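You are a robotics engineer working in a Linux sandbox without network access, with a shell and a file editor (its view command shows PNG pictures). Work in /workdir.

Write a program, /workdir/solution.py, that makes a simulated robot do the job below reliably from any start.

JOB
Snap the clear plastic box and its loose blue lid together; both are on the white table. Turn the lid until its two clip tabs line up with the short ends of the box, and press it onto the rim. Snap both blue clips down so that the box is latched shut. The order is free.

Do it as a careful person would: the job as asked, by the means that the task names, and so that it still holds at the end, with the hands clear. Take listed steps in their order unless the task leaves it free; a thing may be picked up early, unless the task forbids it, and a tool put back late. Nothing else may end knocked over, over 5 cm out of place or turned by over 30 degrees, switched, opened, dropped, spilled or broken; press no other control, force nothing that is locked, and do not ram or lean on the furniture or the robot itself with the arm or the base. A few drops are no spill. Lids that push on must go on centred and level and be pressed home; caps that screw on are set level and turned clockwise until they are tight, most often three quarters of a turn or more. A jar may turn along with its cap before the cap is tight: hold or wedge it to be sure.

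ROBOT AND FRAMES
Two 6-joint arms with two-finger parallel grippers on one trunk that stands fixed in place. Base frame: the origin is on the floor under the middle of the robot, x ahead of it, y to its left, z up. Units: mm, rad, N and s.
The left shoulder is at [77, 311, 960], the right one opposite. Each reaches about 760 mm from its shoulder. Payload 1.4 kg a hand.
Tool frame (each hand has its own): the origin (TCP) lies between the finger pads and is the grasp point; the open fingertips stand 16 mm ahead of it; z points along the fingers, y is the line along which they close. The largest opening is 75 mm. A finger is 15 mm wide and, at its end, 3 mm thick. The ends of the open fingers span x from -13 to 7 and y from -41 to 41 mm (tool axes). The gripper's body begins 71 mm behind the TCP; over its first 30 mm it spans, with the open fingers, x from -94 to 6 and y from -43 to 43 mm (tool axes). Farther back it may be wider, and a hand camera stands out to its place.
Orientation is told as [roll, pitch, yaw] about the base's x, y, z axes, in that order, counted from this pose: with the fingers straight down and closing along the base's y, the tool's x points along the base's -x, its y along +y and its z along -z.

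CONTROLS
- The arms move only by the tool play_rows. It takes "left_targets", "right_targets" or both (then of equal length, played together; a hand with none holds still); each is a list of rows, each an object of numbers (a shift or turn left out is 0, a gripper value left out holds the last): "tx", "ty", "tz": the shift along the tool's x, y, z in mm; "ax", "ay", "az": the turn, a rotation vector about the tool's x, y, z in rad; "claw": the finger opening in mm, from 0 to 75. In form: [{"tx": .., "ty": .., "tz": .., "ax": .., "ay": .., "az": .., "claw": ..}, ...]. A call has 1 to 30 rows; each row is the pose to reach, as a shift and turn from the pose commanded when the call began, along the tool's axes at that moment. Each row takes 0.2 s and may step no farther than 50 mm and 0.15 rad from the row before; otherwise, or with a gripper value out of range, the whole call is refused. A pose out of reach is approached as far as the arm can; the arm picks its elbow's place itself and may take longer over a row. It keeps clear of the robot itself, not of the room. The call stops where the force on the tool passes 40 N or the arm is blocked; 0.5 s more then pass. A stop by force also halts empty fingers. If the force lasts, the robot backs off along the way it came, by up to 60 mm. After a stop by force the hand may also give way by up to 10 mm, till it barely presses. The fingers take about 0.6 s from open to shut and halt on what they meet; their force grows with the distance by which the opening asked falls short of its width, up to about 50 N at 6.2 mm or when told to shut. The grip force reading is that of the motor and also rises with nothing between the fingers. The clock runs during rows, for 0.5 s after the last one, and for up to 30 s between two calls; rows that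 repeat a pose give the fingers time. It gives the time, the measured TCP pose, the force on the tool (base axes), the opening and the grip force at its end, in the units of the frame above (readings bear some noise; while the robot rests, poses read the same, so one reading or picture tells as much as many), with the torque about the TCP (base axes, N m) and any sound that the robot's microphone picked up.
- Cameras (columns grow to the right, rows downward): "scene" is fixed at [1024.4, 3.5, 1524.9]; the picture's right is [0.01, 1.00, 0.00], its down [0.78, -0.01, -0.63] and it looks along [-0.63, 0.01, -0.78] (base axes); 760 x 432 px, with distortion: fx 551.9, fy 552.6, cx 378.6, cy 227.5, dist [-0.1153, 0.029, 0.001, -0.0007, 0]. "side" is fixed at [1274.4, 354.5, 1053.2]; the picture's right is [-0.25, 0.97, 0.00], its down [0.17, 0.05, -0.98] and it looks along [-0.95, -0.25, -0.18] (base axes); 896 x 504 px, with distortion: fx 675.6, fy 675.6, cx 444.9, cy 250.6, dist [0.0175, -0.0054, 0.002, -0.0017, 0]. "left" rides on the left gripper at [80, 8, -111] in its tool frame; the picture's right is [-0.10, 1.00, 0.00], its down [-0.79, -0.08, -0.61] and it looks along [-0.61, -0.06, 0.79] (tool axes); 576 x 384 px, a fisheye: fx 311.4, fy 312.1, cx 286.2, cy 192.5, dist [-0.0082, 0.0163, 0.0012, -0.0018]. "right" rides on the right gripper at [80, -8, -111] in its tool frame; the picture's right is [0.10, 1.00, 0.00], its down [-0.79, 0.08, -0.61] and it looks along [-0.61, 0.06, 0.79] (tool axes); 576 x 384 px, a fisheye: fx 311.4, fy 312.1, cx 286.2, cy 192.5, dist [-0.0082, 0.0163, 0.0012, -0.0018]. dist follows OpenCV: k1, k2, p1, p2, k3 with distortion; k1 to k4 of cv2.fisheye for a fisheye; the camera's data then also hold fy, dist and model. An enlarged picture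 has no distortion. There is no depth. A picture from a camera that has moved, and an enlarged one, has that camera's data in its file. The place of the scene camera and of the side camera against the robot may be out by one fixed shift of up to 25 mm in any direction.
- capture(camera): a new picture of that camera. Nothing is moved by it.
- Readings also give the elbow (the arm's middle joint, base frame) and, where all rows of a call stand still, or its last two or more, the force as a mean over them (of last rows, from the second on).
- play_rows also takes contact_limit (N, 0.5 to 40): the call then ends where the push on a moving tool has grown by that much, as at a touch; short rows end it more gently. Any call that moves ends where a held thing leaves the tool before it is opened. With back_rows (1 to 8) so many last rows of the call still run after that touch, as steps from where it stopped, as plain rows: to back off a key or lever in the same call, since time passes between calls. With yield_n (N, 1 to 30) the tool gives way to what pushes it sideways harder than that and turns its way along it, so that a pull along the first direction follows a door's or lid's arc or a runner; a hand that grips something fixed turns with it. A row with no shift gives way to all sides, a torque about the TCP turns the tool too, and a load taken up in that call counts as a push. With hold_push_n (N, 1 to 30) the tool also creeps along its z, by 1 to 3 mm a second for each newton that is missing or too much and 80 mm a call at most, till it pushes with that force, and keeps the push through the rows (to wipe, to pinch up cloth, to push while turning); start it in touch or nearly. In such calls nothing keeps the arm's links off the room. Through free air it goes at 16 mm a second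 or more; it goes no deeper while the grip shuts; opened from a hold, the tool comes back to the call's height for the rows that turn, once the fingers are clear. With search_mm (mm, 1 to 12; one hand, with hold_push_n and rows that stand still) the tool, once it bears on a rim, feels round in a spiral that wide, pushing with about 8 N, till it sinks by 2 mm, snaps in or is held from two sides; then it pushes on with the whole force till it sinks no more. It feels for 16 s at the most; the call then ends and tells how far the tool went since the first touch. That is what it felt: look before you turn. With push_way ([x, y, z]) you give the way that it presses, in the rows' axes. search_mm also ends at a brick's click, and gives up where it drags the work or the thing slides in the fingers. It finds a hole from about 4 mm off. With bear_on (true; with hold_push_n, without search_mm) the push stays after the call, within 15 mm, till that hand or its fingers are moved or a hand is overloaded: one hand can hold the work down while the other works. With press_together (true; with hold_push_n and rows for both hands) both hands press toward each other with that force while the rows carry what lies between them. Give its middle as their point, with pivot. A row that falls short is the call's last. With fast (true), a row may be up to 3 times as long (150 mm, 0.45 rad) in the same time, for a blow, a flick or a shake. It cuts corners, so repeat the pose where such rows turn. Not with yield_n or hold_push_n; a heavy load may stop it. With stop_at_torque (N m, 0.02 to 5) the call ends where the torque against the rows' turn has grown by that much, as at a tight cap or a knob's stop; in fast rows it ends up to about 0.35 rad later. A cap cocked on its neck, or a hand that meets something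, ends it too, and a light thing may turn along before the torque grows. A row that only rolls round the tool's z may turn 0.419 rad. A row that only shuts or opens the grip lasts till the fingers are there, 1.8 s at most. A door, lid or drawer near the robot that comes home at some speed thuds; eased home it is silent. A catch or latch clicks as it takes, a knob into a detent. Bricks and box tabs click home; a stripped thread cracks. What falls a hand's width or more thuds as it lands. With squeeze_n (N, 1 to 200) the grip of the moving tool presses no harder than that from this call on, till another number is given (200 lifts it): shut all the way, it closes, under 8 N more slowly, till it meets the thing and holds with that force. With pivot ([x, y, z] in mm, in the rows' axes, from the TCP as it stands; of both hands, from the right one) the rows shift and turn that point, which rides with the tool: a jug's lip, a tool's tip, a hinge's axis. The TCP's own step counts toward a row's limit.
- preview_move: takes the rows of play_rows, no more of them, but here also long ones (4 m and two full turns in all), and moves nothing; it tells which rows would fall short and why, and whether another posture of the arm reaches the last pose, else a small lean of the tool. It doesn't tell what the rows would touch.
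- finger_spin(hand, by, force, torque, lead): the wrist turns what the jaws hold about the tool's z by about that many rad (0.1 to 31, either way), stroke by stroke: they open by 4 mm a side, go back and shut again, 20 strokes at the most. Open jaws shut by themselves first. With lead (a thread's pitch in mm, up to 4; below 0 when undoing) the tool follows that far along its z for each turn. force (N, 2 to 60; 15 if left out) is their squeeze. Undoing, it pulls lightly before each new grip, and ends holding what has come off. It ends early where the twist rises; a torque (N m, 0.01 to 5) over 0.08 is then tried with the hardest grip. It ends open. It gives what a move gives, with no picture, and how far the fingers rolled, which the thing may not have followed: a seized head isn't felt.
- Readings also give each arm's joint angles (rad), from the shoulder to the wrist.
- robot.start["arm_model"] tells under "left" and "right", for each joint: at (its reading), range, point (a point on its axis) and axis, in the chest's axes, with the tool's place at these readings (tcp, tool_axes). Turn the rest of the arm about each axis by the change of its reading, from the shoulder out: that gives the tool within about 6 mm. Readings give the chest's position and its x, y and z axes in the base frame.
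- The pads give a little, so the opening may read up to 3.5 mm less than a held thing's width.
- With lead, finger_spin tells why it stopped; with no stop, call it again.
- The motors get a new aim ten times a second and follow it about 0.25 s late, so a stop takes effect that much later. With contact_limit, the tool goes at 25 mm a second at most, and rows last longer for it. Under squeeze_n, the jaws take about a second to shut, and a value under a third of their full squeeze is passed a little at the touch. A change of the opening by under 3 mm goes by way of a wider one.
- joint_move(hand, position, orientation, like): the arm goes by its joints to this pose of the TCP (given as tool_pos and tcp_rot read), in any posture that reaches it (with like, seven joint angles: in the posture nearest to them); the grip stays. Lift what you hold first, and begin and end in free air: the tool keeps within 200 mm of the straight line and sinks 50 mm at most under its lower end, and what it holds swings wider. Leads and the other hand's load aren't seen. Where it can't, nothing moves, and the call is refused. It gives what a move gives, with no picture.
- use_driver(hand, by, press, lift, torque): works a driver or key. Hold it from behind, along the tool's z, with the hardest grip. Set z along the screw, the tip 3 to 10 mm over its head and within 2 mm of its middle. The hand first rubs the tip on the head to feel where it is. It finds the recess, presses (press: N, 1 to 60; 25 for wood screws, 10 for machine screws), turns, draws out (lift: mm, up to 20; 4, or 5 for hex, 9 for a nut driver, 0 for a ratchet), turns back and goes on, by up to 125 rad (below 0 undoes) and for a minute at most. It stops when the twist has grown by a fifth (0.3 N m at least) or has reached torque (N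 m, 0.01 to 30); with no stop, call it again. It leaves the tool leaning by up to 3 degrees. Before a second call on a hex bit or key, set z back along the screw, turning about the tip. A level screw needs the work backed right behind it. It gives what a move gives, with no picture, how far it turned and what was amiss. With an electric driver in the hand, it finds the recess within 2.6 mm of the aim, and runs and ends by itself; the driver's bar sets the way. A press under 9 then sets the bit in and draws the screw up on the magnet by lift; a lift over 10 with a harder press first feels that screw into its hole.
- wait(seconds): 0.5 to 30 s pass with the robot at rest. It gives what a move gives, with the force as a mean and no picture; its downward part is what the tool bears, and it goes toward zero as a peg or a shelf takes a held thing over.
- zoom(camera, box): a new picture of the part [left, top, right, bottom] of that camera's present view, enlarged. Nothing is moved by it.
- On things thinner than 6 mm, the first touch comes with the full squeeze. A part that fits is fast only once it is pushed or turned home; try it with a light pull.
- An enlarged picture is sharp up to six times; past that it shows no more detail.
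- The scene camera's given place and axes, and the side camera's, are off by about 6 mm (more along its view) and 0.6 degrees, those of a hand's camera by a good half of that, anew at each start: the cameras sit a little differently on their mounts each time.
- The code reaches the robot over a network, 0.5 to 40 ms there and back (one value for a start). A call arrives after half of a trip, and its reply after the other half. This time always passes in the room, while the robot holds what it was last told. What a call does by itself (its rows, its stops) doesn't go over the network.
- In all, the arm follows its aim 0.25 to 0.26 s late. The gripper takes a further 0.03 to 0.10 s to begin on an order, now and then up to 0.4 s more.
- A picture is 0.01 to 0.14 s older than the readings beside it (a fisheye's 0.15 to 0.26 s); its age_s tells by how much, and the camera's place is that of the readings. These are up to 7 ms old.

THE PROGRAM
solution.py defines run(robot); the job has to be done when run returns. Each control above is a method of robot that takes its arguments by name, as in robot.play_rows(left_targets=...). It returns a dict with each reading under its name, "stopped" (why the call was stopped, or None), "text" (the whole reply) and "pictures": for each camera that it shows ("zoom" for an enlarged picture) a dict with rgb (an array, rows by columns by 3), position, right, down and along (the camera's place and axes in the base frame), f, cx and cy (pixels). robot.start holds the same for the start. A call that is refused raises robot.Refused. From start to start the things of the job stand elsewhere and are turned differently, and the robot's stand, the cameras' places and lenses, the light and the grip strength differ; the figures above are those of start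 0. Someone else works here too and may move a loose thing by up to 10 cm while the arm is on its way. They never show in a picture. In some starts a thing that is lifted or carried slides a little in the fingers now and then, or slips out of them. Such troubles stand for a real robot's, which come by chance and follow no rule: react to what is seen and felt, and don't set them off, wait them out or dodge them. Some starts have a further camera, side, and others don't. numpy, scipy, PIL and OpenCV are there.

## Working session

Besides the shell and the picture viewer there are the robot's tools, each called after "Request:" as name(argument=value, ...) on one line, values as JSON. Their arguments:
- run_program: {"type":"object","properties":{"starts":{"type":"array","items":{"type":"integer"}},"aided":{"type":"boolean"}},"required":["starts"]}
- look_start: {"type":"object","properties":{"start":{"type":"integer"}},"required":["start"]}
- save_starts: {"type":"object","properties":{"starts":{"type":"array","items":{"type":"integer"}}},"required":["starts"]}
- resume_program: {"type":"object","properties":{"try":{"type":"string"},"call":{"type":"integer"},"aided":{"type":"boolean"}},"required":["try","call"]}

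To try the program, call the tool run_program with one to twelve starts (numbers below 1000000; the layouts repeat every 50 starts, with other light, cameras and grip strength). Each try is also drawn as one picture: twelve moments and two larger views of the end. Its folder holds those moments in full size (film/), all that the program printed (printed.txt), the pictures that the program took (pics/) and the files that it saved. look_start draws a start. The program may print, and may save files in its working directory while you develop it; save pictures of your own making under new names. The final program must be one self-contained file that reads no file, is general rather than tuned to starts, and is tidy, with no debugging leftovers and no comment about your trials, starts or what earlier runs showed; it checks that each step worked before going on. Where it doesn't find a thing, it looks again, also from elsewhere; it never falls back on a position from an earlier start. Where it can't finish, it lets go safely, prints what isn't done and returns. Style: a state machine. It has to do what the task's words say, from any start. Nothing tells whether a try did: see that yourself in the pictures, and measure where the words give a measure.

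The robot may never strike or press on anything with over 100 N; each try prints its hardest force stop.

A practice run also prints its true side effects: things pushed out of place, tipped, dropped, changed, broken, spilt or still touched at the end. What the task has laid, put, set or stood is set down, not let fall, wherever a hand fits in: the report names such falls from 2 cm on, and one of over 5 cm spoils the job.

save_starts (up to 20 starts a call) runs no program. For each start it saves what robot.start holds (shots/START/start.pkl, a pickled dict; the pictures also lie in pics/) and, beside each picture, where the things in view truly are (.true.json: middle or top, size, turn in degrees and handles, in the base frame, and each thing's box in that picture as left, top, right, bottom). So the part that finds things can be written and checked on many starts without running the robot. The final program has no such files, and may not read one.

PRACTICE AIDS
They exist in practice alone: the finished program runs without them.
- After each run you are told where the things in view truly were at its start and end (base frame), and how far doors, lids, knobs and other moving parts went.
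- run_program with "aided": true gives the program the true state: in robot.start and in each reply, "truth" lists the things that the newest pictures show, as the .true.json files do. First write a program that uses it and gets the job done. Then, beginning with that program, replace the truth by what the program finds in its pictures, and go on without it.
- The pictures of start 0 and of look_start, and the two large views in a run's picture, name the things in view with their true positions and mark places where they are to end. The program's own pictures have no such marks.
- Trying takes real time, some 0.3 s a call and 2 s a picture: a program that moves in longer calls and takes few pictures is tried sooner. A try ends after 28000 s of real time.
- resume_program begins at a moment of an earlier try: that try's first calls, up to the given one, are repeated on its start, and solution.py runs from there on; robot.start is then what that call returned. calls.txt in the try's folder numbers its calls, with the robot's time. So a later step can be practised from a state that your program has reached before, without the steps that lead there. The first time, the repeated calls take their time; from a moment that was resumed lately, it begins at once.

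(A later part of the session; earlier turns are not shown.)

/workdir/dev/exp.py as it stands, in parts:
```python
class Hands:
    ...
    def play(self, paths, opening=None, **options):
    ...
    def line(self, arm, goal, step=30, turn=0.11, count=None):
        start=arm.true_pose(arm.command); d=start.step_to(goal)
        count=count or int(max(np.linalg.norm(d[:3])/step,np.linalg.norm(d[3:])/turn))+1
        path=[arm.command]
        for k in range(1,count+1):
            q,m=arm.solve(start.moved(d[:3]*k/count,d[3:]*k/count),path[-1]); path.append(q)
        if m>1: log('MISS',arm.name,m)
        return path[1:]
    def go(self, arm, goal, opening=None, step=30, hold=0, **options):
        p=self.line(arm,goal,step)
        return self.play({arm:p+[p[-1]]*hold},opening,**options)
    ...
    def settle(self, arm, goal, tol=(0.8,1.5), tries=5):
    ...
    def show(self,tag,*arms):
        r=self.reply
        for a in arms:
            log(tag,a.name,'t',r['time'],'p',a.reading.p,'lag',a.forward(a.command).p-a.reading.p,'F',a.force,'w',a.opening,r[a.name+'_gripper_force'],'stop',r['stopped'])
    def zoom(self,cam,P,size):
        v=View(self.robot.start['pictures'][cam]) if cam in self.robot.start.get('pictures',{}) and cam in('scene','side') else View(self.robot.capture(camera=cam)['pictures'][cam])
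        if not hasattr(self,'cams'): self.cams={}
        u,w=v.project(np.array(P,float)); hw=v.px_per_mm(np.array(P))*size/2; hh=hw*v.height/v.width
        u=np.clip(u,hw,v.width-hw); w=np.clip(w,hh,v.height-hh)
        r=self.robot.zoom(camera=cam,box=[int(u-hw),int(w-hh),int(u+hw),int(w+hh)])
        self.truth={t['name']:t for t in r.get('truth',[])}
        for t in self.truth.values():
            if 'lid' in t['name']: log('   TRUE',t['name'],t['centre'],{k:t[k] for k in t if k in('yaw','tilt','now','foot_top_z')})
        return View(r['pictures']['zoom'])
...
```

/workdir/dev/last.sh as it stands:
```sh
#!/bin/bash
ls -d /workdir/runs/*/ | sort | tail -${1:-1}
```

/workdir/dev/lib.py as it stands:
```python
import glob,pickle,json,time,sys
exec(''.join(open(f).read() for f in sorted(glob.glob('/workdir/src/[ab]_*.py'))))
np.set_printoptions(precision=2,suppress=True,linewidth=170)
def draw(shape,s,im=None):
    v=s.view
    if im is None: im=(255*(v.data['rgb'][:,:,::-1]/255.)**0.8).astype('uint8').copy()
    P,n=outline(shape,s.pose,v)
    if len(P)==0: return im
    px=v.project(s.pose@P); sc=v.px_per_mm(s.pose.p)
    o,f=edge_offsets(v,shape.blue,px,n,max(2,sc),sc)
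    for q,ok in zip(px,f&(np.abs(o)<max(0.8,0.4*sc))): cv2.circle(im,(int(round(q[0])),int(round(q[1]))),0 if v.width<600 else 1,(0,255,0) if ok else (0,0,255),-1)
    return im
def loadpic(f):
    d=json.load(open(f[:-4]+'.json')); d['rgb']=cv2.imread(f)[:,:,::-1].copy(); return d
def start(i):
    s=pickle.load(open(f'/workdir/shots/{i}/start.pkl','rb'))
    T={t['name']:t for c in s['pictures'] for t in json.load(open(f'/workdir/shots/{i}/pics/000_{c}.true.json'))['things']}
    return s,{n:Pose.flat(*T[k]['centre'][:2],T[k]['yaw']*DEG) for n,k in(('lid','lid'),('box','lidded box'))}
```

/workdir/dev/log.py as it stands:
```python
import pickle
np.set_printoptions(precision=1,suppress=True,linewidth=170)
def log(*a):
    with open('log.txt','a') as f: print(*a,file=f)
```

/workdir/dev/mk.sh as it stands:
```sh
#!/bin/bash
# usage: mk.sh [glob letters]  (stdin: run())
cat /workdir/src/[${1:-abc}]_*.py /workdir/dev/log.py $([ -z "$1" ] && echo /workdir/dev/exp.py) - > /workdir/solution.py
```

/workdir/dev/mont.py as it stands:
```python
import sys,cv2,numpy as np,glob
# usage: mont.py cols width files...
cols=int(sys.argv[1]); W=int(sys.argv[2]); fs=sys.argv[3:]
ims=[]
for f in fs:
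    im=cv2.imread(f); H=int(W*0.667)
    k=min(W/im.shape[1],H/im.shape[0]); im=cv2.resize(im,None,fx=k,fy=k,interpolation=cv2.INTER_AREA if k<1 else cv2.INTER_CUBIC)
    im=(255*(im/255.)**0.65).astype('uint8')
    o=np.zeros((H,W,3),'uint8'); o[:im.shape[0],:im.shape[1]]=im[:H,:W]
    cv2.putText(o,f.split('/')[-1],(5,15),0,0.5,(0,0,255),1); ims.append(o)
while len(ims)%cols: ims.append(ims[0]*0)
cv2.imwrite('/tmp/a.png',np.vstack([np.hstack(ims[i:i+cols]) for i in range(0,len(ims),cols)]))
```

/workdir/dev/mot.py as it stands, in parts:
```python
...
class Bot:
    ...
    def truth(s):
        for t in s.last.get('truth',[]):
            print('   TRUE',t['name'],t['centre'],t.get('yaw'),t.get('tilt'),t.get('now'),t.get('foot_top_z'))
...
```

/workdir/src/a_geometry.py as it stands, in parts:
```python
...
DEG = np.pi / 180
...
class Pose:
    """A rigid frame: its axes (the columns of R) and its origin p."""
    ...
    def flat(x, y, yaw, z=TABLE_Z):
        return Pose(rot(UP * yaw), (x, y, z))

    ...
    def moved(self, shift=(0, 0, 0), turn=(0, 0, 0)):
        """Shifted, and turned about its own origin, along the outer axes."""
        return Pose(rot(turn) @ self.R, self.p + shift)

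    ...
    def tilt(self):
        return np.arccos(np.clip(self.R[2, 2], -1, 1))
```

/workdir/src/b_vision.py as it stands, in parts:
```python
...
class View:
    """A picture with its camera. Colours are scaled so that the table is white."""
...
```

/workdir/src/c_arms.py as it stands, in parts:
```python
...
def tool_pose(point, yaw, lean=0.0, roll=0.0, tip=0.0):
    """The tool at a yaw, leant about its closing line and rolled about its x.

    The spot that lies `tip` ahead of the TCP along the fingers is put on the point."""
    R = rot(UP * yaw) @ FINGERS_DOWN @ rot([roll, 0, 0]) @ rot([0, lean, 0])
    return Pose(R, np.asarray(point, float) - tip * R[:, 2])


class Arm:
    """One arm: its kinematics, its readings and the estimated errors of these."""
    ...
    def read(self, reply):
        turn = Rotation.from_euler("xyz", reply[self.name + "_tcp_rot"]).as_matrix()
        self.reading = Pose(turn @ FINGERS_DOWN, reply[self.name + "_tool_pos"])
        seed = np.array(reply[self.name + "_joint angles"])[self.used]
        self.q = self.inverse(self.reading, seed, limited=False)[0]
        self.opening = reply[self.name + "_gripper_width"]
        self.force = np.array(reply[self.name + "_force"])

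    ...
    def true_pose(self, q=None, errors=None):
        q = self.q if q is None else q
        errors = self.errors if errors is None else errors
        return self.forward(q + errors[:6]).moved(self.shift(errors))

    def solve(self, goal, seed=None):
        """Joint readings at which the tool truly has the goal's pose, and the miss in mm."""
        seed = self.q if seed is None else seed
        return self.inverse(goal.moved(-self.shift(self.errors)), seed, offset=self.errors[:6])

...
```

```bash
cd /workdir && sed -n 1,14p runs/013_start2/calls.txt; python3 - <<'EOF'
exec(open('/workdir/dev/lib.py').read()); exec(open('/workdir/src/c_arms.py').read())
s,T=start(2); a=Arm('right',s); l=Arm('left',s)
for c in('scene','side'): print(c,s['pictures'][c]['position'])
for roll in(60,-60,85,-85):
  g=tool_pose([480,-80,950],90*DEG,-21*DEG,roll*DEG,tip=15)
  print(roll,a.solve(g)[1],g.R[:,2])
EOF
dev/mk.sh <<'EOF'
def run(robot):
    h=Hands(robot); R=h.right; L=h.left
    h.go(R,tool_pose([440,-100,900],90*DEG,-21*DEG,tip=15))
    for roll in(55,-55):
        g=tool_pose([480,-80,930],90*DEG,-21*DEG,roll*DEG,tip=15)
        if g.R[0,2]>0: break
    h.go(R,g,step=15); h.show('up',R)
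    c=g@np.array([0,42*np.sign(g.R[2,1]),20])
    h.zoom('side',c,260); h.zoom('side',c+[0,70,0],110); h.zoom('side',c+[0,-70,0],110)
    g=g.moved(turn=g.R[:,0]*np.sign(roll)*25*DEG)
    h.go(R,g,step=15); h.show('up',R)
    c=g@np.array([0,42*np.sign(g.R[2,1]),20])
    h.zoom('side',c,260); h.zoom('side',c+[0,70,0],110); h.zoom('side',c+[0,-70,0],110)
EOF
```

```text
1 3.7 s play_rows
2 5.0 s play_rows
3 6.0 s play_rows
4 7.8 s play_rows
5 8.9 s play_rows
6 10.7 s play_rows
7 11.8 s play_rows
8 13.8 s play_rows
9 14.7 s play_rows
10 14.7 s zoom
11 15.7 s play_rows
12 16.6 s play_rows
13 17.5 s play_rows
14 18.5 s play_rows
scene [1079.6  230.5 1311.7]
side [ 800.7  798.1 1138.8]
60 8.049688831633992e-06 [ 0.81  0.36 -0.47]
-60 144.74738187250156 [-0.81  0.36 -0.47]
85 4.005499032247405e-05 [ 0.93  0.36 -0.08]
-85 199.17622216477537 [-0.93  0.36 -0.08]
```

Request:
resume_program(try="013_start2", call=7, aided=true)

```text
start 2: the program ran to its end; ended at 17 s after 15 calls; force stops 0; side effects: charger box/cap is still touched; picture: runs/017_start2/film.png
truly, at the start (base frame, mm): lidded box middle [457.0, 96.0, 780.0], turned -92.0 degrees; right lid clip middle [570.0, -144.0, 775.0], turned to 98.6 degrees (shut 0.0, open 100.0); left lid clip middle [570.0, 43.0, 775.0], turned to 98.6 degrees (shut 0.0, open 100.0); lid middle [570.0, -50.0, 758.0], turned -90.0 degrees
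truly, at the end (base frame, mm): lidded box middle [457.0, 96.0, 780.0], turned -92.0 degrees; right lid clip middle [483.0, -179.0, 971.0], turned to 98.5 degrees (shut 0.0, open 100.0); left lid clip middle [493.0, 6.0, 994.0], turned to 98.5 degrees (shut 0.0, open 100.0); lid middle [505.0, -87.0, 979.0], turned -93.0 degrees
truly, parts that move: right lid clip turns from 0 (shut) to 100 (open) degrees: 98.6 at the start, 98.5 to 98.6 on the way, 98.5 at the end; left lid clip turns from 0 (shut) to 100 (open) degrees: 98.6 at the start, 98.5 to 98.6 on the way, 98.5 at the end
```

```bash
cd /workdir && d=$(dev/last.sh); grep -v clip $d/log.txt; python3 dev/mont.py 2 860 $(ls $d/pics/*.png | tail -6)
```

```text
up right t 15.3 p [469.  -86.8 939.9] lag [-0.5  1.4 -1.9] F [2.3 1.3 0.6] w 10.7 52.6 stop None
   TRUE lidded box [457.0, 96.0, 780.0] {'yaw': -92.0, 'tilt': 0, 'foot_top_z': [750.0, 811.0]}
   TRUE lid [514.0, -82.0, 956.0] {'yaw': -90.0, 'tilt': 53, 'foot_top_z': [910.0, 1001.0]}
   TRUE lidded box [457.0, 96.0, 780.0] {'yaw': -92.0, 'tilt': 0, 'foot_top_z': [750.0, 811.0]}
   TRUE lid [514.0, -82.0, 956.0] {'yaw': -90.0, 'tilt': 53, 'foot_top_z': [910.0, 1001.0]}
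   TRUE lidded box [457.0, 96.0, 780.0] {'yaw': -92.0, 'tilt': 0, 'foot_top_z': [750.0, 811.0]}
   TRUE lid [514.0, -82.0, 956.0] {'yaw': -90.0, 'tilt': 53, 'foot_top_z': [910.0, 1001.0]}
up right t 17.0 p [470.2 -86.3 945.7] lag [-1.7  0.9 -7.7] F [0.7 0.8 2.7] w 10.7 52.3 stop None
   TRUE lidded box [457.0, 96.0, 780.0] {'yaw': -92.0, 'tilt': 0, 'foot_top_z': [750.0, 811.0]}
   TRUE lid [505.0, -87.0, 979.0] {'yaw': -93.0, 'tilt': 77, 'foot_top_z': [919.0, 1039.0]}
   TRUE lidded box [457.0, 96.0, 780.0] {'yaw': -92.0, 'tilt': 0, 'foot_top_z': [750.0, 811.0]}
   TRUE lid [505.0, -87.0, 979.0] {'yaw': -93.0, 'tilt': 77, 'foot_top_z': [919.0, 1039.0]}
   TRUE lidded box [457.0, 96.0, 780.0] {'yaw': -92.0, 'tilt': 0, 'foot_top_z': [750.0, 811.0]}
   TRUE lid [505.0, -87.0, 979.0] {'yaw': -93.0, 'tilt': 77, 'foot_top_z': [919.0, 1039.0]}
```

View /tmp/a.png

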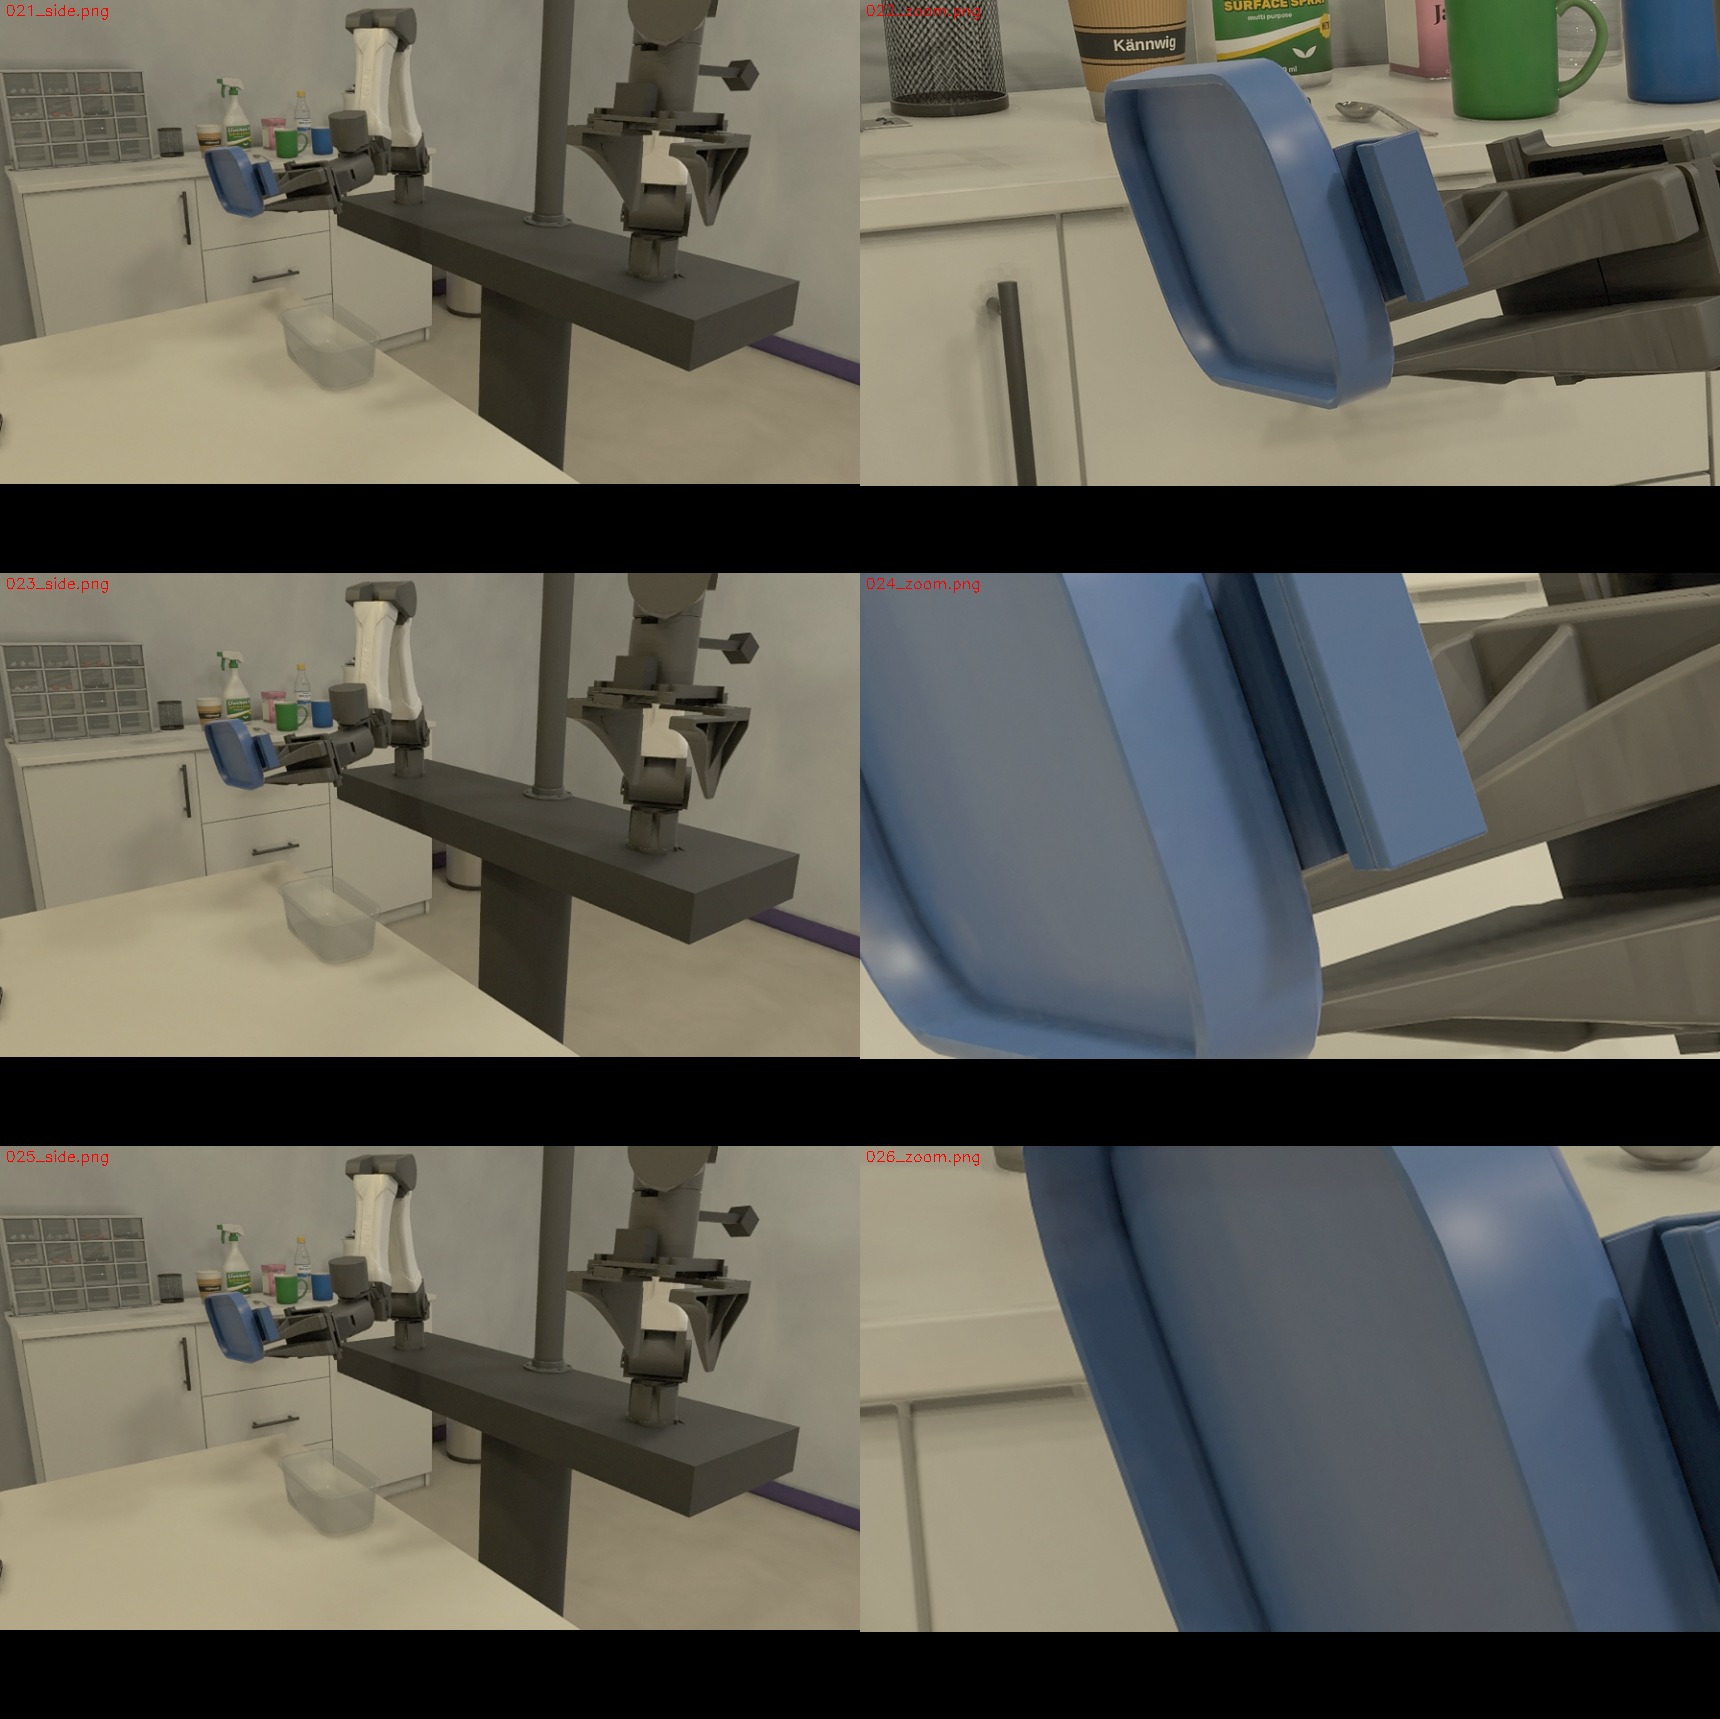

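```bash
cd /workdir
python3 - <<'EOF'
s=open('/workdir/dev/exp.py').read()
s=s.replace("v=View(self.robot.start['pictures'][cam]) if cam in self.robot.start.get('pictures',{}) and cam in('scene','side') else View(self.robot.capture(camera=cam)['pictures'][cam])\n        if not hasattr(self,'cams'): self.cams={}",
"if not hasattr(self,'cams'): self.cams=dict(self.robot.start['pictures'])\n        if cam not in self.cams or cam in('left','right'): self.cams[cam]=self.robot.capture(camera=cam)['pictures'][cam]\n        v=View(self.cams[cam])")
s=s.replace("""        for t in self.truth.values():
            if 'lid' in t['name']: log('   TRUE',t['name'],t['centre'],{k:t[k] for k in t if k in('yaw','tilt','now','foot_top_z')})""",
"""        log('   TRUE',' | '.join(f"{t['name'][:6]} {t['centre']} {t['yaw']} t{t['tilt']} {t['foot_top_z']}" if 'yaw' in t else f"{t['name'][:1]} {t['now']}" for t in self.truth.values() if 'lid' in t['name']))""")
open('/workdir/dev/exp.py','w').write(s)
EOF
dev/mk.sh <<'EOF'
def run(robot):
    h=Hands(robot); R=h.right; L=h.left
    h.go(R,R.true_pose().moved([-40,-120,15]),0)
    g=tool_pose([454,200,807],75*DEG,0*DEG,tip=15)
    g=tool_pose([454,195,807],88*DEG,0*DEG,tip=15)
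    h.go(L,g.moved([0,0,60]),75); h.go(L,g); h.settle(L,g); h.zoom('side',[457,96,810],250)
    for dy in (-8,-12,-16,-20,-24,-28):
        h.go(L,g.moved([0,dy,0]),step=2); h.show('dy %d'%dy,L); h.zoom('side',[457,96,810],250)
    h.go(L,g.moved([0,0,0])); h.go(L,g.moved([0,0,50])); h.zoom('side',[457,96,810],250)
EOF
```

```text
(no output)
```

Request:
resume_program(try="013_start2", call=32, aided=true)

```text
start 2: the program ran to its end; ended at 46 s after 21 calls; force stops 0; side effects: none; picture: runs/018_start2/film.png
truly, at the start (base frame, mm): lidded box middle [457.0, 96.0, 780.0], turned -92.0 degrees; right lid clip middle [570.0, -144.0, 775.0], turned to 98.6 degrees (shut 0.0, open 100.0); left lid clip middle [570.0, 43.0, 775.0], turned to 98.6 degrees (shut 0.0, open 100.0); lid middle [570.0, -50.0, 758.0], turned -90.0 degrees
truly, at the end (base frame, mm): lidded box middle [454.0, 94.0, 780.0], turned -90.0 degrees; right lid clip middle [456.0, 2.0, 835.0], turned to 98.3 degrees (shut 0.0, open 100.0); left lid clip middle [456.0, 189.0, 826.0], turned to 98.3 degrees (shut 0.0, open 100.0); lid middle [455.0, 94.0, 814.0], turned -90.0 degrees
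truly, parts that move: right lid clip turns from 0 (shut) to 100 (open) degrees: 98.6 at the start, 98.3 to 98.6 on the way, 98.3 at the end; left lid clip turns from 0 (shut) to 100 (open) degrees: 98.6 at the start, 98.3 to 98.6 on the way, 98.3 at the end
```

```bash
cd /workdir && d=$(dev/last.sh); cat $d/log.txt; python3 dev/mont.py 3 460 $(ls $d/pics/*.png | tail -6)
```

```text
settled 1 [-0.   0.4 -0.2]
   TRUE lidded [454.0, 94.0, 780.0] -90.0 t0 [750.0, 811.0] | r 98.4 | l 98.4 | lid [454.0, 96.0, 815.0] -90.0 t4 [800.0, 830.0]
dy -8 left t 39.7 p [453.  188.3 822.4] lag [ 1.  -1.3 -0.4] F [-1.3  1.4  0.2] w 75.0 0.0 stop None
   TRUE lidded [454.0, 94.0, 780.0] -90.0 t0 [750.0, 811.0] | r 98.4 | l 98.4 | lid [454.0, 96.0, 815.0] -90.0 t4 [800.0, 830.0]
dy -12 left t 40.7 p [452.9 184.3 823. ] lag [ 1.1 -1.3 -1. ] F [-2.5  1.  -0.3] w 75.0 0.0 stop None
   TRUE lidded [454.0, 94.0, 780.0] -90.0 t0 [750.0, 811.0] | r 98.4 | l 98.4 | lid [454.0, 96.0, 815.0] -90.0 t4 [800.0, 830.0]
dy -16 left t 41.7 p [452.6 180.9 823. ] lag [ 1.4 -1.9 -1. ] F [-3.6  0.7 -0.5] w 75.0 0.1 stop None
   TRUE lidded [454.0, 94.0, 780.0] -90.0 t0 [750.0, 811.0] | r 98.4 | l 98.4 | lid [454.0, 96.0, 815.0] -90.0 t4 [800.0, 830.0]
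dy -20 left t 42.7 p [454.3 177.1 824.3] lag [-0.3 -2.1 -2.3] F [-3.8  1.6  1.3] w 75.0 0.0 stop None
   TRUE lidded [454.0, 94.0, 780.0] -90.0 t0 [750.0, 811.0] | r 98.4 | l 98.4 | lid [454.0, 96.0, 815.0] -90.0 t4 [800.0, 830.0]
dy -24 left t 43.7 p [453.4 172.4 824.3] lag [ 0.6 -1.4 -2.3] F [-3.8  1.1  0.4] w 75.0 0.1 stop None
   TRUE lidded [454.0, 94.0, 780.0] -90.0 t0 [750.0, 811.0] | r 98.4 | l 98.4 | lid [454.0, 96.0, 815.0] -90.0 t4 [800.0, 830.0]
dy -28 left t 44.7 p [453.6 169.6 824.6] lag [ 0.4 -2.6 -2.6] F [-3.9  2.   0. ] w 75.0 0.1 stop None
   TRUE lidded [454.0, 94.0, 780.0] -90.0 t0 [750.0, 811.0] | r 98.4 | l 98.3 | lid [455.0, 94.0, 814.0] -90.0 t4 [799.0, 829.0]
   TRUE lidded [454.0, 94.0, 780.0] -90.0 t0 [750.0, 811.0] | r 98.3 | l 98.3 | lid [455.0, 94.0, 814.0] -90.0 t4 [799.0, 829.0]
```

View /tmp/a.png

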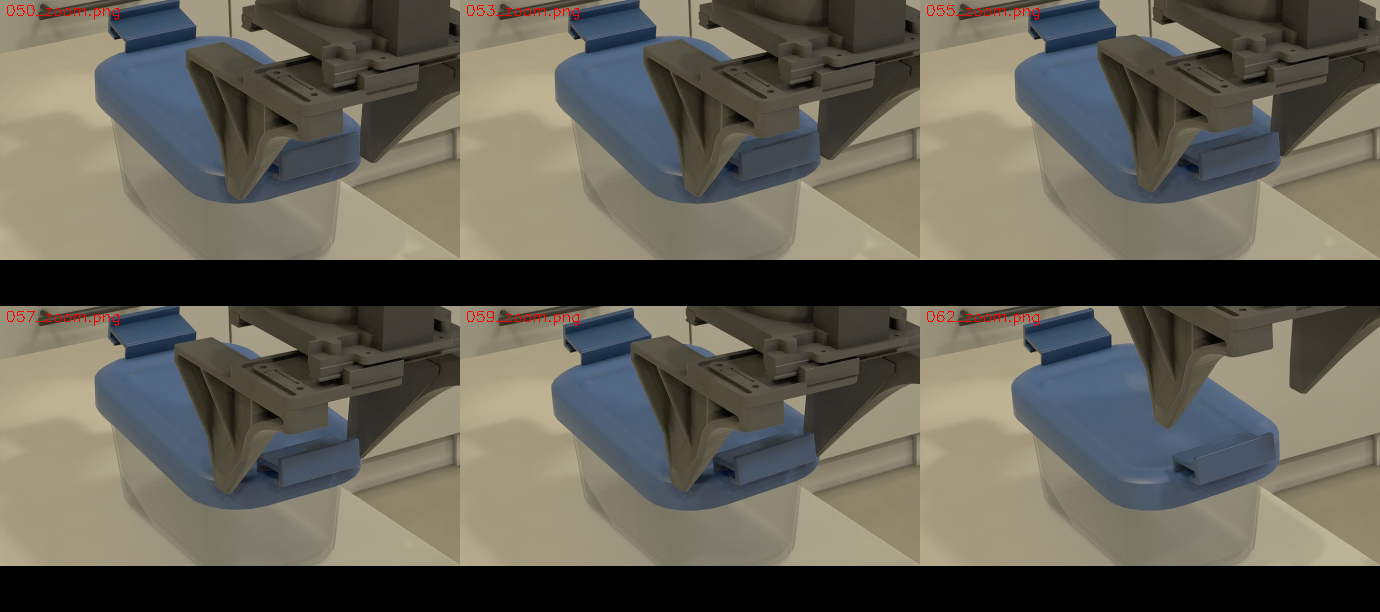

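```bash
cd /workdir && tail -3 runs/018_start2/calls.txt; dev/mk.sh <<'EOF'
def run(robot):
    h=Hands(robot); R=h.right; L=h.left
    g=tool_pose([520,94,805],0*DEG,0*DEG,tip=15)
    h.go(L,g.moved([-20,20,50]),60); h.go(L,g.moved([0,0,40])); h.go(L,g); h.settle(L,g); h.zoom('side',[457,96,810],250)
    for dx in (-8,-12,-16,-20):
        h.go(L,g.moved([dx,0,0]),step=2); h.show('dx %d'%dx,L); h.zoom('side',[457,96,810],250)
    h.go(L,g.moved([0,0,0])); h.go(L,g.moved([0,0,40])); h.zoom('side',[457,96,810],250)
EOF
```

```text
51 45.5 s play_rows
52 46.4 s play_rows
53 46.4 s zoom
```

Request:
resume_program(try="018_start2", call=52, aided=true)

```text
start 2: the program ran to its end; ended at 63 s after 21 calls; force stops 0; side effects: none; picture: runs/019_start2/film.png
truly, at the start (base frame, mm): lidded box middle [457.0, 96.0, 780.0], turned -92.0 degrees; right lid clip middle [570.0, -144.0, 775.0], turned to 98.6 degrees (shut 0.0, open 100.0); left lid clip middle [570.0, 43.0, 775.0], turned to 98.6 degrees (shut 0.0, open 100.0); lid middle [570.0, -50.0, 758.0], turned -90.0 degrees
truly, at the end (base frame, mm): lidded box middle [439.0, 93.0, 780.0], turned -85.0 degrees; right lid clip middle [446.0, -1.0, 825.0], turned to 97.7 degrees (shut 0.0, open 100.0); left lid clip middle [431.0, 186.0, 826.0], turned to 97.9 degrees (shut 0.0, open 100.0); lid middle [439.0, 93.0, 809.0], turned -85.0 degrees; black phone middle [894.0, 19.0, 754.0], turned 82.0 degrees; blue phone middle [903.0, -70.0, 754.0], turned 94.0 degrees
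truly, parts that move: right lid clip turns from 0 (shut) to 100 (open) degrees: 98.6 at the start, 97.7 to 98.6 on the way, 97.7 at the end; left lid clip turns from 0 (shut) to 100 (open) degrees: 98.6 at the start, 97.9 to 98.6 on the way, 97.9 at the end
```

```bash
cd /workdir && d=$(dev/last.sh); cat $d/log.txt; tail -2 $d/calls.txt
```

```text
MISS left 5.331379096779666
MISS left 18.53678717168264
MISS left 12.423531784868478
   TEXT ['heard: snap'] {'stopped': None, 'heard': 'snap'}
settled 4 [-4.7  3.6  0.3]
   TRUE lidded [445.0, 93.0, 780.0] -85.0 t0 [750.0, 811.0] | r 97.7 | l 97.9 | lid [445.0, 93.0, 809.0] -85.0 t0 [800.0, 817.0]
MISS left 7.679954760351016
dx -8 left t 58.9 p [511.   97.4 824.8] lag [-3.6 -1.5 -5.8] F [ 5.7 -1.8 -1. ] w 59.8 0.1 stop None
   TRUE lidded [445.0, 93.0, 780.0] -85.0 t0 [750.0, 811.0] | r 97.7 | l 97.9 | lid [445.0, 93.0, 809.0] -85.0 t0 [800.0, 817.0]
MISS left 5.306344762367552
dx -12 left t 59.9 p [508.7  97.3 825.8] lag [-3.8 -2.  -6.5] F [ 2.3 -0.3  1. ] w 59.8 0.1 stop None
   TRUE lidded [445.0, 93.0, 780.0] -85.0 t0 [750.0, 811.0] | r 97.7 | l 97.9 | lid [445.0, 93.0, 809.0] -85.0 t0 [800.0, 817.0]
MISS left 2.931490730189651
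dx -16 left t 60.7 p [503.8  97.7 823.6] lag [-1.5 -3.  -4. ] F [-8.2  3.4 -0.1] w 59.8 0.1 stop None
   TRUE lidded [442.0, 93.0, 780.0] -85.0 t0 [750.0, 811.0] | r 97.7 | l 97.9 | lid [441.0, 93.0, 809.0] -85.0 t0 [800.0, 817.0]
dx -20 left t 61.7 p [501.2  96.1 824.5] lag [-1.5 -2.  -4.6] F [-8.1  3.2 -0.6] w 59.8 0.1 stop None
   TRUE lidded [439.0, 93.0, 780.0] -85.0 t0 [750.0, 811.0] | r 97.7 | l 97.9 | lid [439.0, 93.0, 809.0] -85.0 t0 [800.0, 817.0]
MISS left 12.423534042152186
MISS left 18.53575755887204
   TRUE lidded [439.0, 93.0, 780.0] -85.0 t0 [750.0, 811.0] | r 97.7 | l 97.9 | lid [439.0, 93.0, 809.0] -85.0 t0 [800.0, 817.0]
72 63.4 s play_rows
73 63.5 s zoom
```

```bash
cd /workdir
cat >> dev/exp.py <<'EOF'
def both(h,goals,opening=None,step=20,hold=0,**kw):
    n=max(len(h.line(a,g,step)) for a,g in goals.items())
    P={a:h.line(a,g,count=n) for a,g in goals.items()}
    return h.play({a:p+[p[-1]]*hold for a,p in P.items()},opening,**kw)
EOF
dev/mk.sh <<'EOF'
def run(robot):
    h=Hands(robot); R=h.right; L=h.left
    lid=Pose.flat(439,93,95*DEG,800)
    h.go(L,tool_pose([430,200,880],0,0,tip=15),0)
    g=tool_pose(lid@[0,0,25],90*DEG,-25*DEG,tip=15)
    h.go(R,g.moved([0,-20,20]),0); h.go(R,g); h.settle(R,g)
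    for dz in (-40,-70,-100):
        h.go(R,g.moved([0,0,dz]),step=5); h.show('dz %d'%dz,R); h.zoom('side',lid.p,250)
    h.go(R,g.moved([0,0,15]),step=15)
    def pose(a,x,z):
        e=1 if a is L else -1
        return tool_pose(lid@[e*x,0,z],5*DEG,-5*DEG,-e*30*DEG,tip=15)
    log(pose(L,95,50).R[:,2])
    both(h,{a:pose(a,95,55) for a in h.arms}); 
    for a in h.arms: h.settle(a,pose(a,95,45))
    h.zoom('scene',lid.p,300)
EOF
```

```text
(no output)
```

Request:
resume_program(try="019_start2", call=72, aided=true)

```text
start 2: the program crashed; ended at 79 s after 15 calls; force stops 0; side effects: none; picture: runs/020_start2/film.png
truly, at the start (base frame, mm): lidded box middle [457.0, 96.0, 780.0], turned -92.0 degrees; right lid clip middle [570.0, -144.0, 775.0], turned to 98.6 degrees (shut 0.0, open 100.0); left lid clip middle [570.0, 43.0, 775.0], turned to 98.6 degrees (shut 0.0, open 100.0); lid middle [570.0, -50.0, 758.0], turned -90.0 degrees
truly, at the end (base frame, mm): lidded box middle [436.0, 91.0, 780.0], turned -83.0 degrees; right lid clip middle [533.0, 12.0, 802.0], turned to 97.5 degrees (shut 0.0, open 100.0); left lid clip middle [504.0, 197.0, 802.0], turned to 98.4 degrees (shut 0.0, open 100.0); lid middle [507.0, 103.0, 790.0], turned -81.0 degrees
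truly, parts that move: right lid clip turns from 0 (shut) to 100 (open) degrees: 98.6 at the start, 97.5 to 98.6 on the way, 97.5 at the end; left lid clip turns from 0 (shut) to 100 (open) degrees: 98.6 at the start, 98.3 to 98.6 on the way, 98.4 at the end
Traceback (most recent call last):
  File "solution.py", line 550, in run
    for a in h.arms: h.settle(a,pose(a,95,45))
                     ~~~~~~~~^^^^^^^^^^^^^^^^^
  File "solution.py", line 502, in settle
    self.play({arm:[c,c]})
    ~~~~~~~~~^^^^^^^^^^^^^
  File "solution.py", line 478, in play
    self.take(self.robot.play_rows(**{a.name+'_targets':a.rows(p,op(a)) for a,p in part.items()},**options))
              ~~~~~~~~~~~~~~~~~~~~^^^^^^^^^^^^^^^^^^^^^^^^^^^^^^^^^^^^^^^^^^^^^^^^^^^^^^^^^^^^^^^^^^^^^^^^^
Refused: row 1 steps farther than a row can; nothing moved
```

```bash
cd /workdir && d=$(dev/last.sh); cat $d/log.txt; tail -2 $d/calls.txt;  python3 dev/mont.py 2 600 $(ls $d/pics/*zoom.png | tail -2)
```

```text
settled 2 [-0.   0.2 -0.5]
dz -40 right t 71.3 p [441.6  90.  812.5] lag [ -2.6  -3.4 -13.9] F [-0.5 -1.6  1.2] w 0.0 40.8 stop None
   TRUE lidded [437.0, 91.0, 780.0] -83.0 t0 [750.0, 811.0] | r 97.5 | l 98.5 | lid [496.0, 99.0, 792.0] -83.0 t48 [750.0, 834.0]
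dz -70 right t 73.4 p [441.9  90.9 782.8] lag [ -2.9  -4.3 -14.2] F [ 0.2 -0.7  1.7] w 0.0 40.5 stop None
   TRUE lidded [437.0, 91.0, 780.0] -83.0 t0 [750.0, 811.0] | r 97.5 | l 98.5 | lid [502.0, 101.0, 791.0] -82.0 t46 [750.0, 832.0]
dz -100 right t 75.4 p [444.6  94.6 774.8] lag [ -5.6  -8.  -36.2] F [-2.5 -3.4  7.7] w 0.0 41.2 stop None
   TRUE lidded [440.0, 94.0, 780.0] -83.0 t0 [750.0, 811.0] | r 97.5 | l 98.4 | lid [507.0, 104.0, 791.0] -82.0 t45 [750.0, 831.0]
[ 0.   0.5 -0.9]
MISS right 47.93426923149494
MISS right 47.93426923149494
   TEXT ['left hand out of reach, approached as far as the arm can: row 5 (row 5: the arm would meet the other arm; short by 4.0 mm and 0.07 rad)', 'right hand out of reach, approached as far as the arm can: row 5 (row 5: the arm would meet the other arm; short by 5.0 mm and 0.087 rad)'] {'stopped': None}
85 77.6 s play_rows
86 79.3 s play_rows
```

View /tmp/a.png

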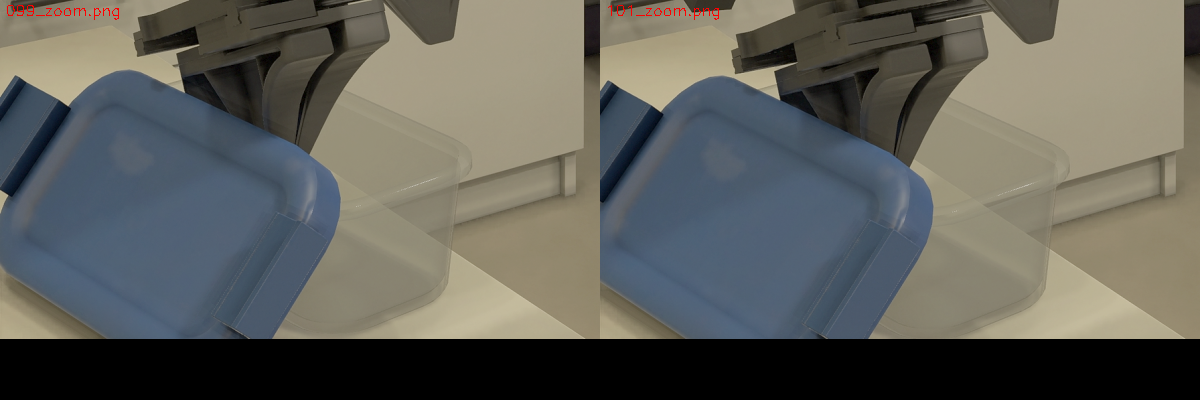

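```bash
cd /workdir && tail -16 runs/020_start2/calls.txt; ls runs/020_start2/film; python3 dev/mont.py 3 560 $(ls runs/020_start2/film/*.png | head -6)
```

```text
71 62.6 s play_rows
72 63.5 s play_rows
73 65.0 s play_rows
74 66.4 s play_rows
75 67.1 s play_rows
76 68.0 s play_rows
77 69.0 s play_rows
78 71.3 s play_rows
79 71.3 s capture
80 71.4 s zoom
81 73.4 s play_rows
82 73.4 s zoom
83 75.4 s play_rows
84 75.4 s zoom
85 77.6 s play_rows
86 79.3 s play_rows
00_45s.png
01_51s.png
02_51s.png
03_56s.png
04_63s.png
05_63s.png
06_68s.png
07_68s.png
08_73s.png
09_79s.png
10_79s.png
11_79s.png
```

View /tmp/a.png

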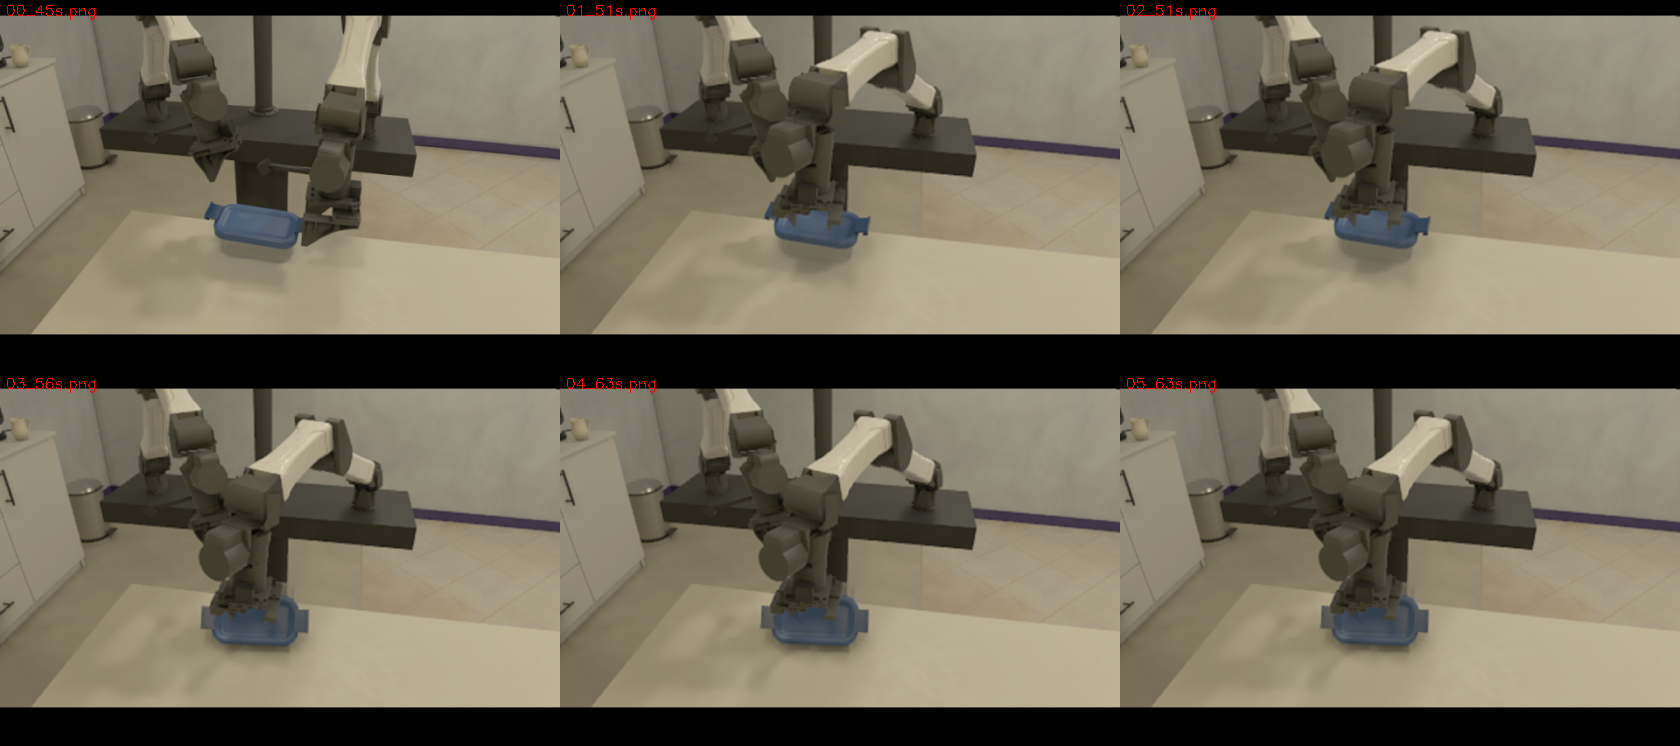

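```bash
cd /workdir && python3 dev/mont.py 3 560 runs/020_start2/film/0[568]*.png
```

```text
(no output)
```

View /tmp/a.png

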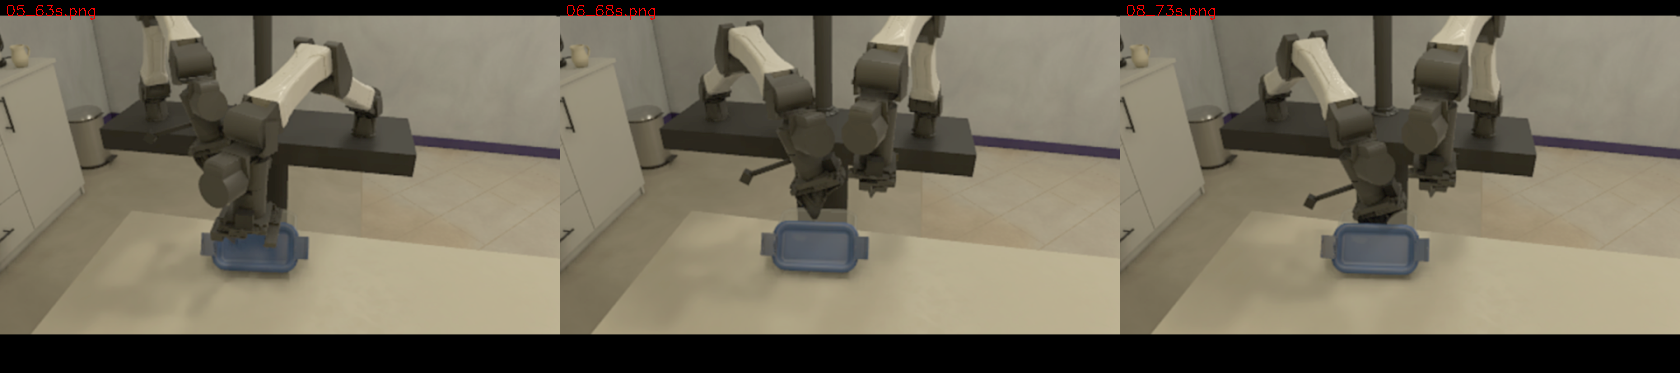

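```bash
cd /workdir
dev/mk.sh <<'EOF'
def run(robot):
    h=Hands(robot); R=h.right; L=h.left
    h.go(R,R.true_pose().moved([-20,-100,0]),0)
    g=tool_pose([522,94,803],0*DEG,-17*DEG,tip=15)
    h.go(L,g.moved([-20,20,50]),60); h.go(L,g.moved([0,0,35])); h.go(L,g); h.settle(L,g); h.zoom('side',[457,96,810],250)
    for dx in (-8,-12,-16,-20):
        h.go(L,g.moved([dx,0,0]),step=2); h.show('dx %d'%dx,L); h.zoom('side',[457,96,810],250)
        if h.truth['lid']['tilt']<1: break
    h.go(L,g.moved([0,0,0])); h.go(L,g.moved([0,0,40])); h.zoom('side',[457,96,810],250)
    h.go(L,tool_pose([430,260,880],0,0,tip=15),0)
    t=h.truth['lid']; lid=Pose.flat(*t['centre'][:2],(t['yaw']+180)*DEG,800)
    g=tool_pose(lid@[0,0,25],90*DEG,-28*DEG,tip=15)
    h.go(R,g.moved([0,-30,20]),0); h.go(R,g); h.settle(R,g)
    for dz in (-30,-60,-90):
        h.go(R,g.moved([0,0,dz]),step=5); h.show('dz %d'%dz,R); h.zoom('side',lid.p,250)
    h.go(R,g.moved([0,0,15]),step=15)
    def pose(a,x,z):
        e=1 if a is L else -1
        return tool_pose(lid@[e*x,0,z],0*DEG,-10*DEG,e*30*DEG,tip=15)
    h.go(R,pose(R,95,60)); h.go(L,pose(L,95,60))
    for a in h.arms: h.settle(a,pose(a,95,45))
    h.zoom('scene',lid.p,300)
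EOF
```

```text
(no output)
```

Request:
resume_program(try="018_start2", call=52, aided=true)

```text
start 2: the program ran to its end; ended at 85 s after 36 calls; force stops 0; side effects: none; picture: runs/021_start2/film.png
truly, at the start (base frame, mm): lidded box middle [457.0, 96.0, 780.0], turned -92.0 degrees; right lid clip middle [570.0, -144.0, 775.0], turned to 98.6 degrees (shut 0.0, open 100.0); left lid clip middle [570.0, 43.0, 775.0], turned to 98.6 degrees (shut 0.0, open 100.0); lid middle [570.0, -50.0, 758.0], turned -90.0 degrees
truly, at the end (base frame, mm): lidded box middle [462.0, 106.0, 780.0], turned -90.0 degrees; right lid clip middle [462.0, 13.0, 826.0], turned to 97.6 degrees (shut 0.0, open 100.0); left lid clip middle [461.0, 200.0, 826.0], turned to 98.3 degrees (shut 0.0, open 100.0); lid middle [462.0, 106.0, 809.0], turned -90.0 degrees
truly, parts that move: right lid clip turns from 0 (shut) to 100 (open) degrees: 98.6 at the start, 97.6 to 98.6 on the way, 97.6 at the end; left lid clip turns from 0 (shut) to 100 (open) degrees: 98.6 at the start, 98.3 to 98.6 on the way, 98.3 at the end
```

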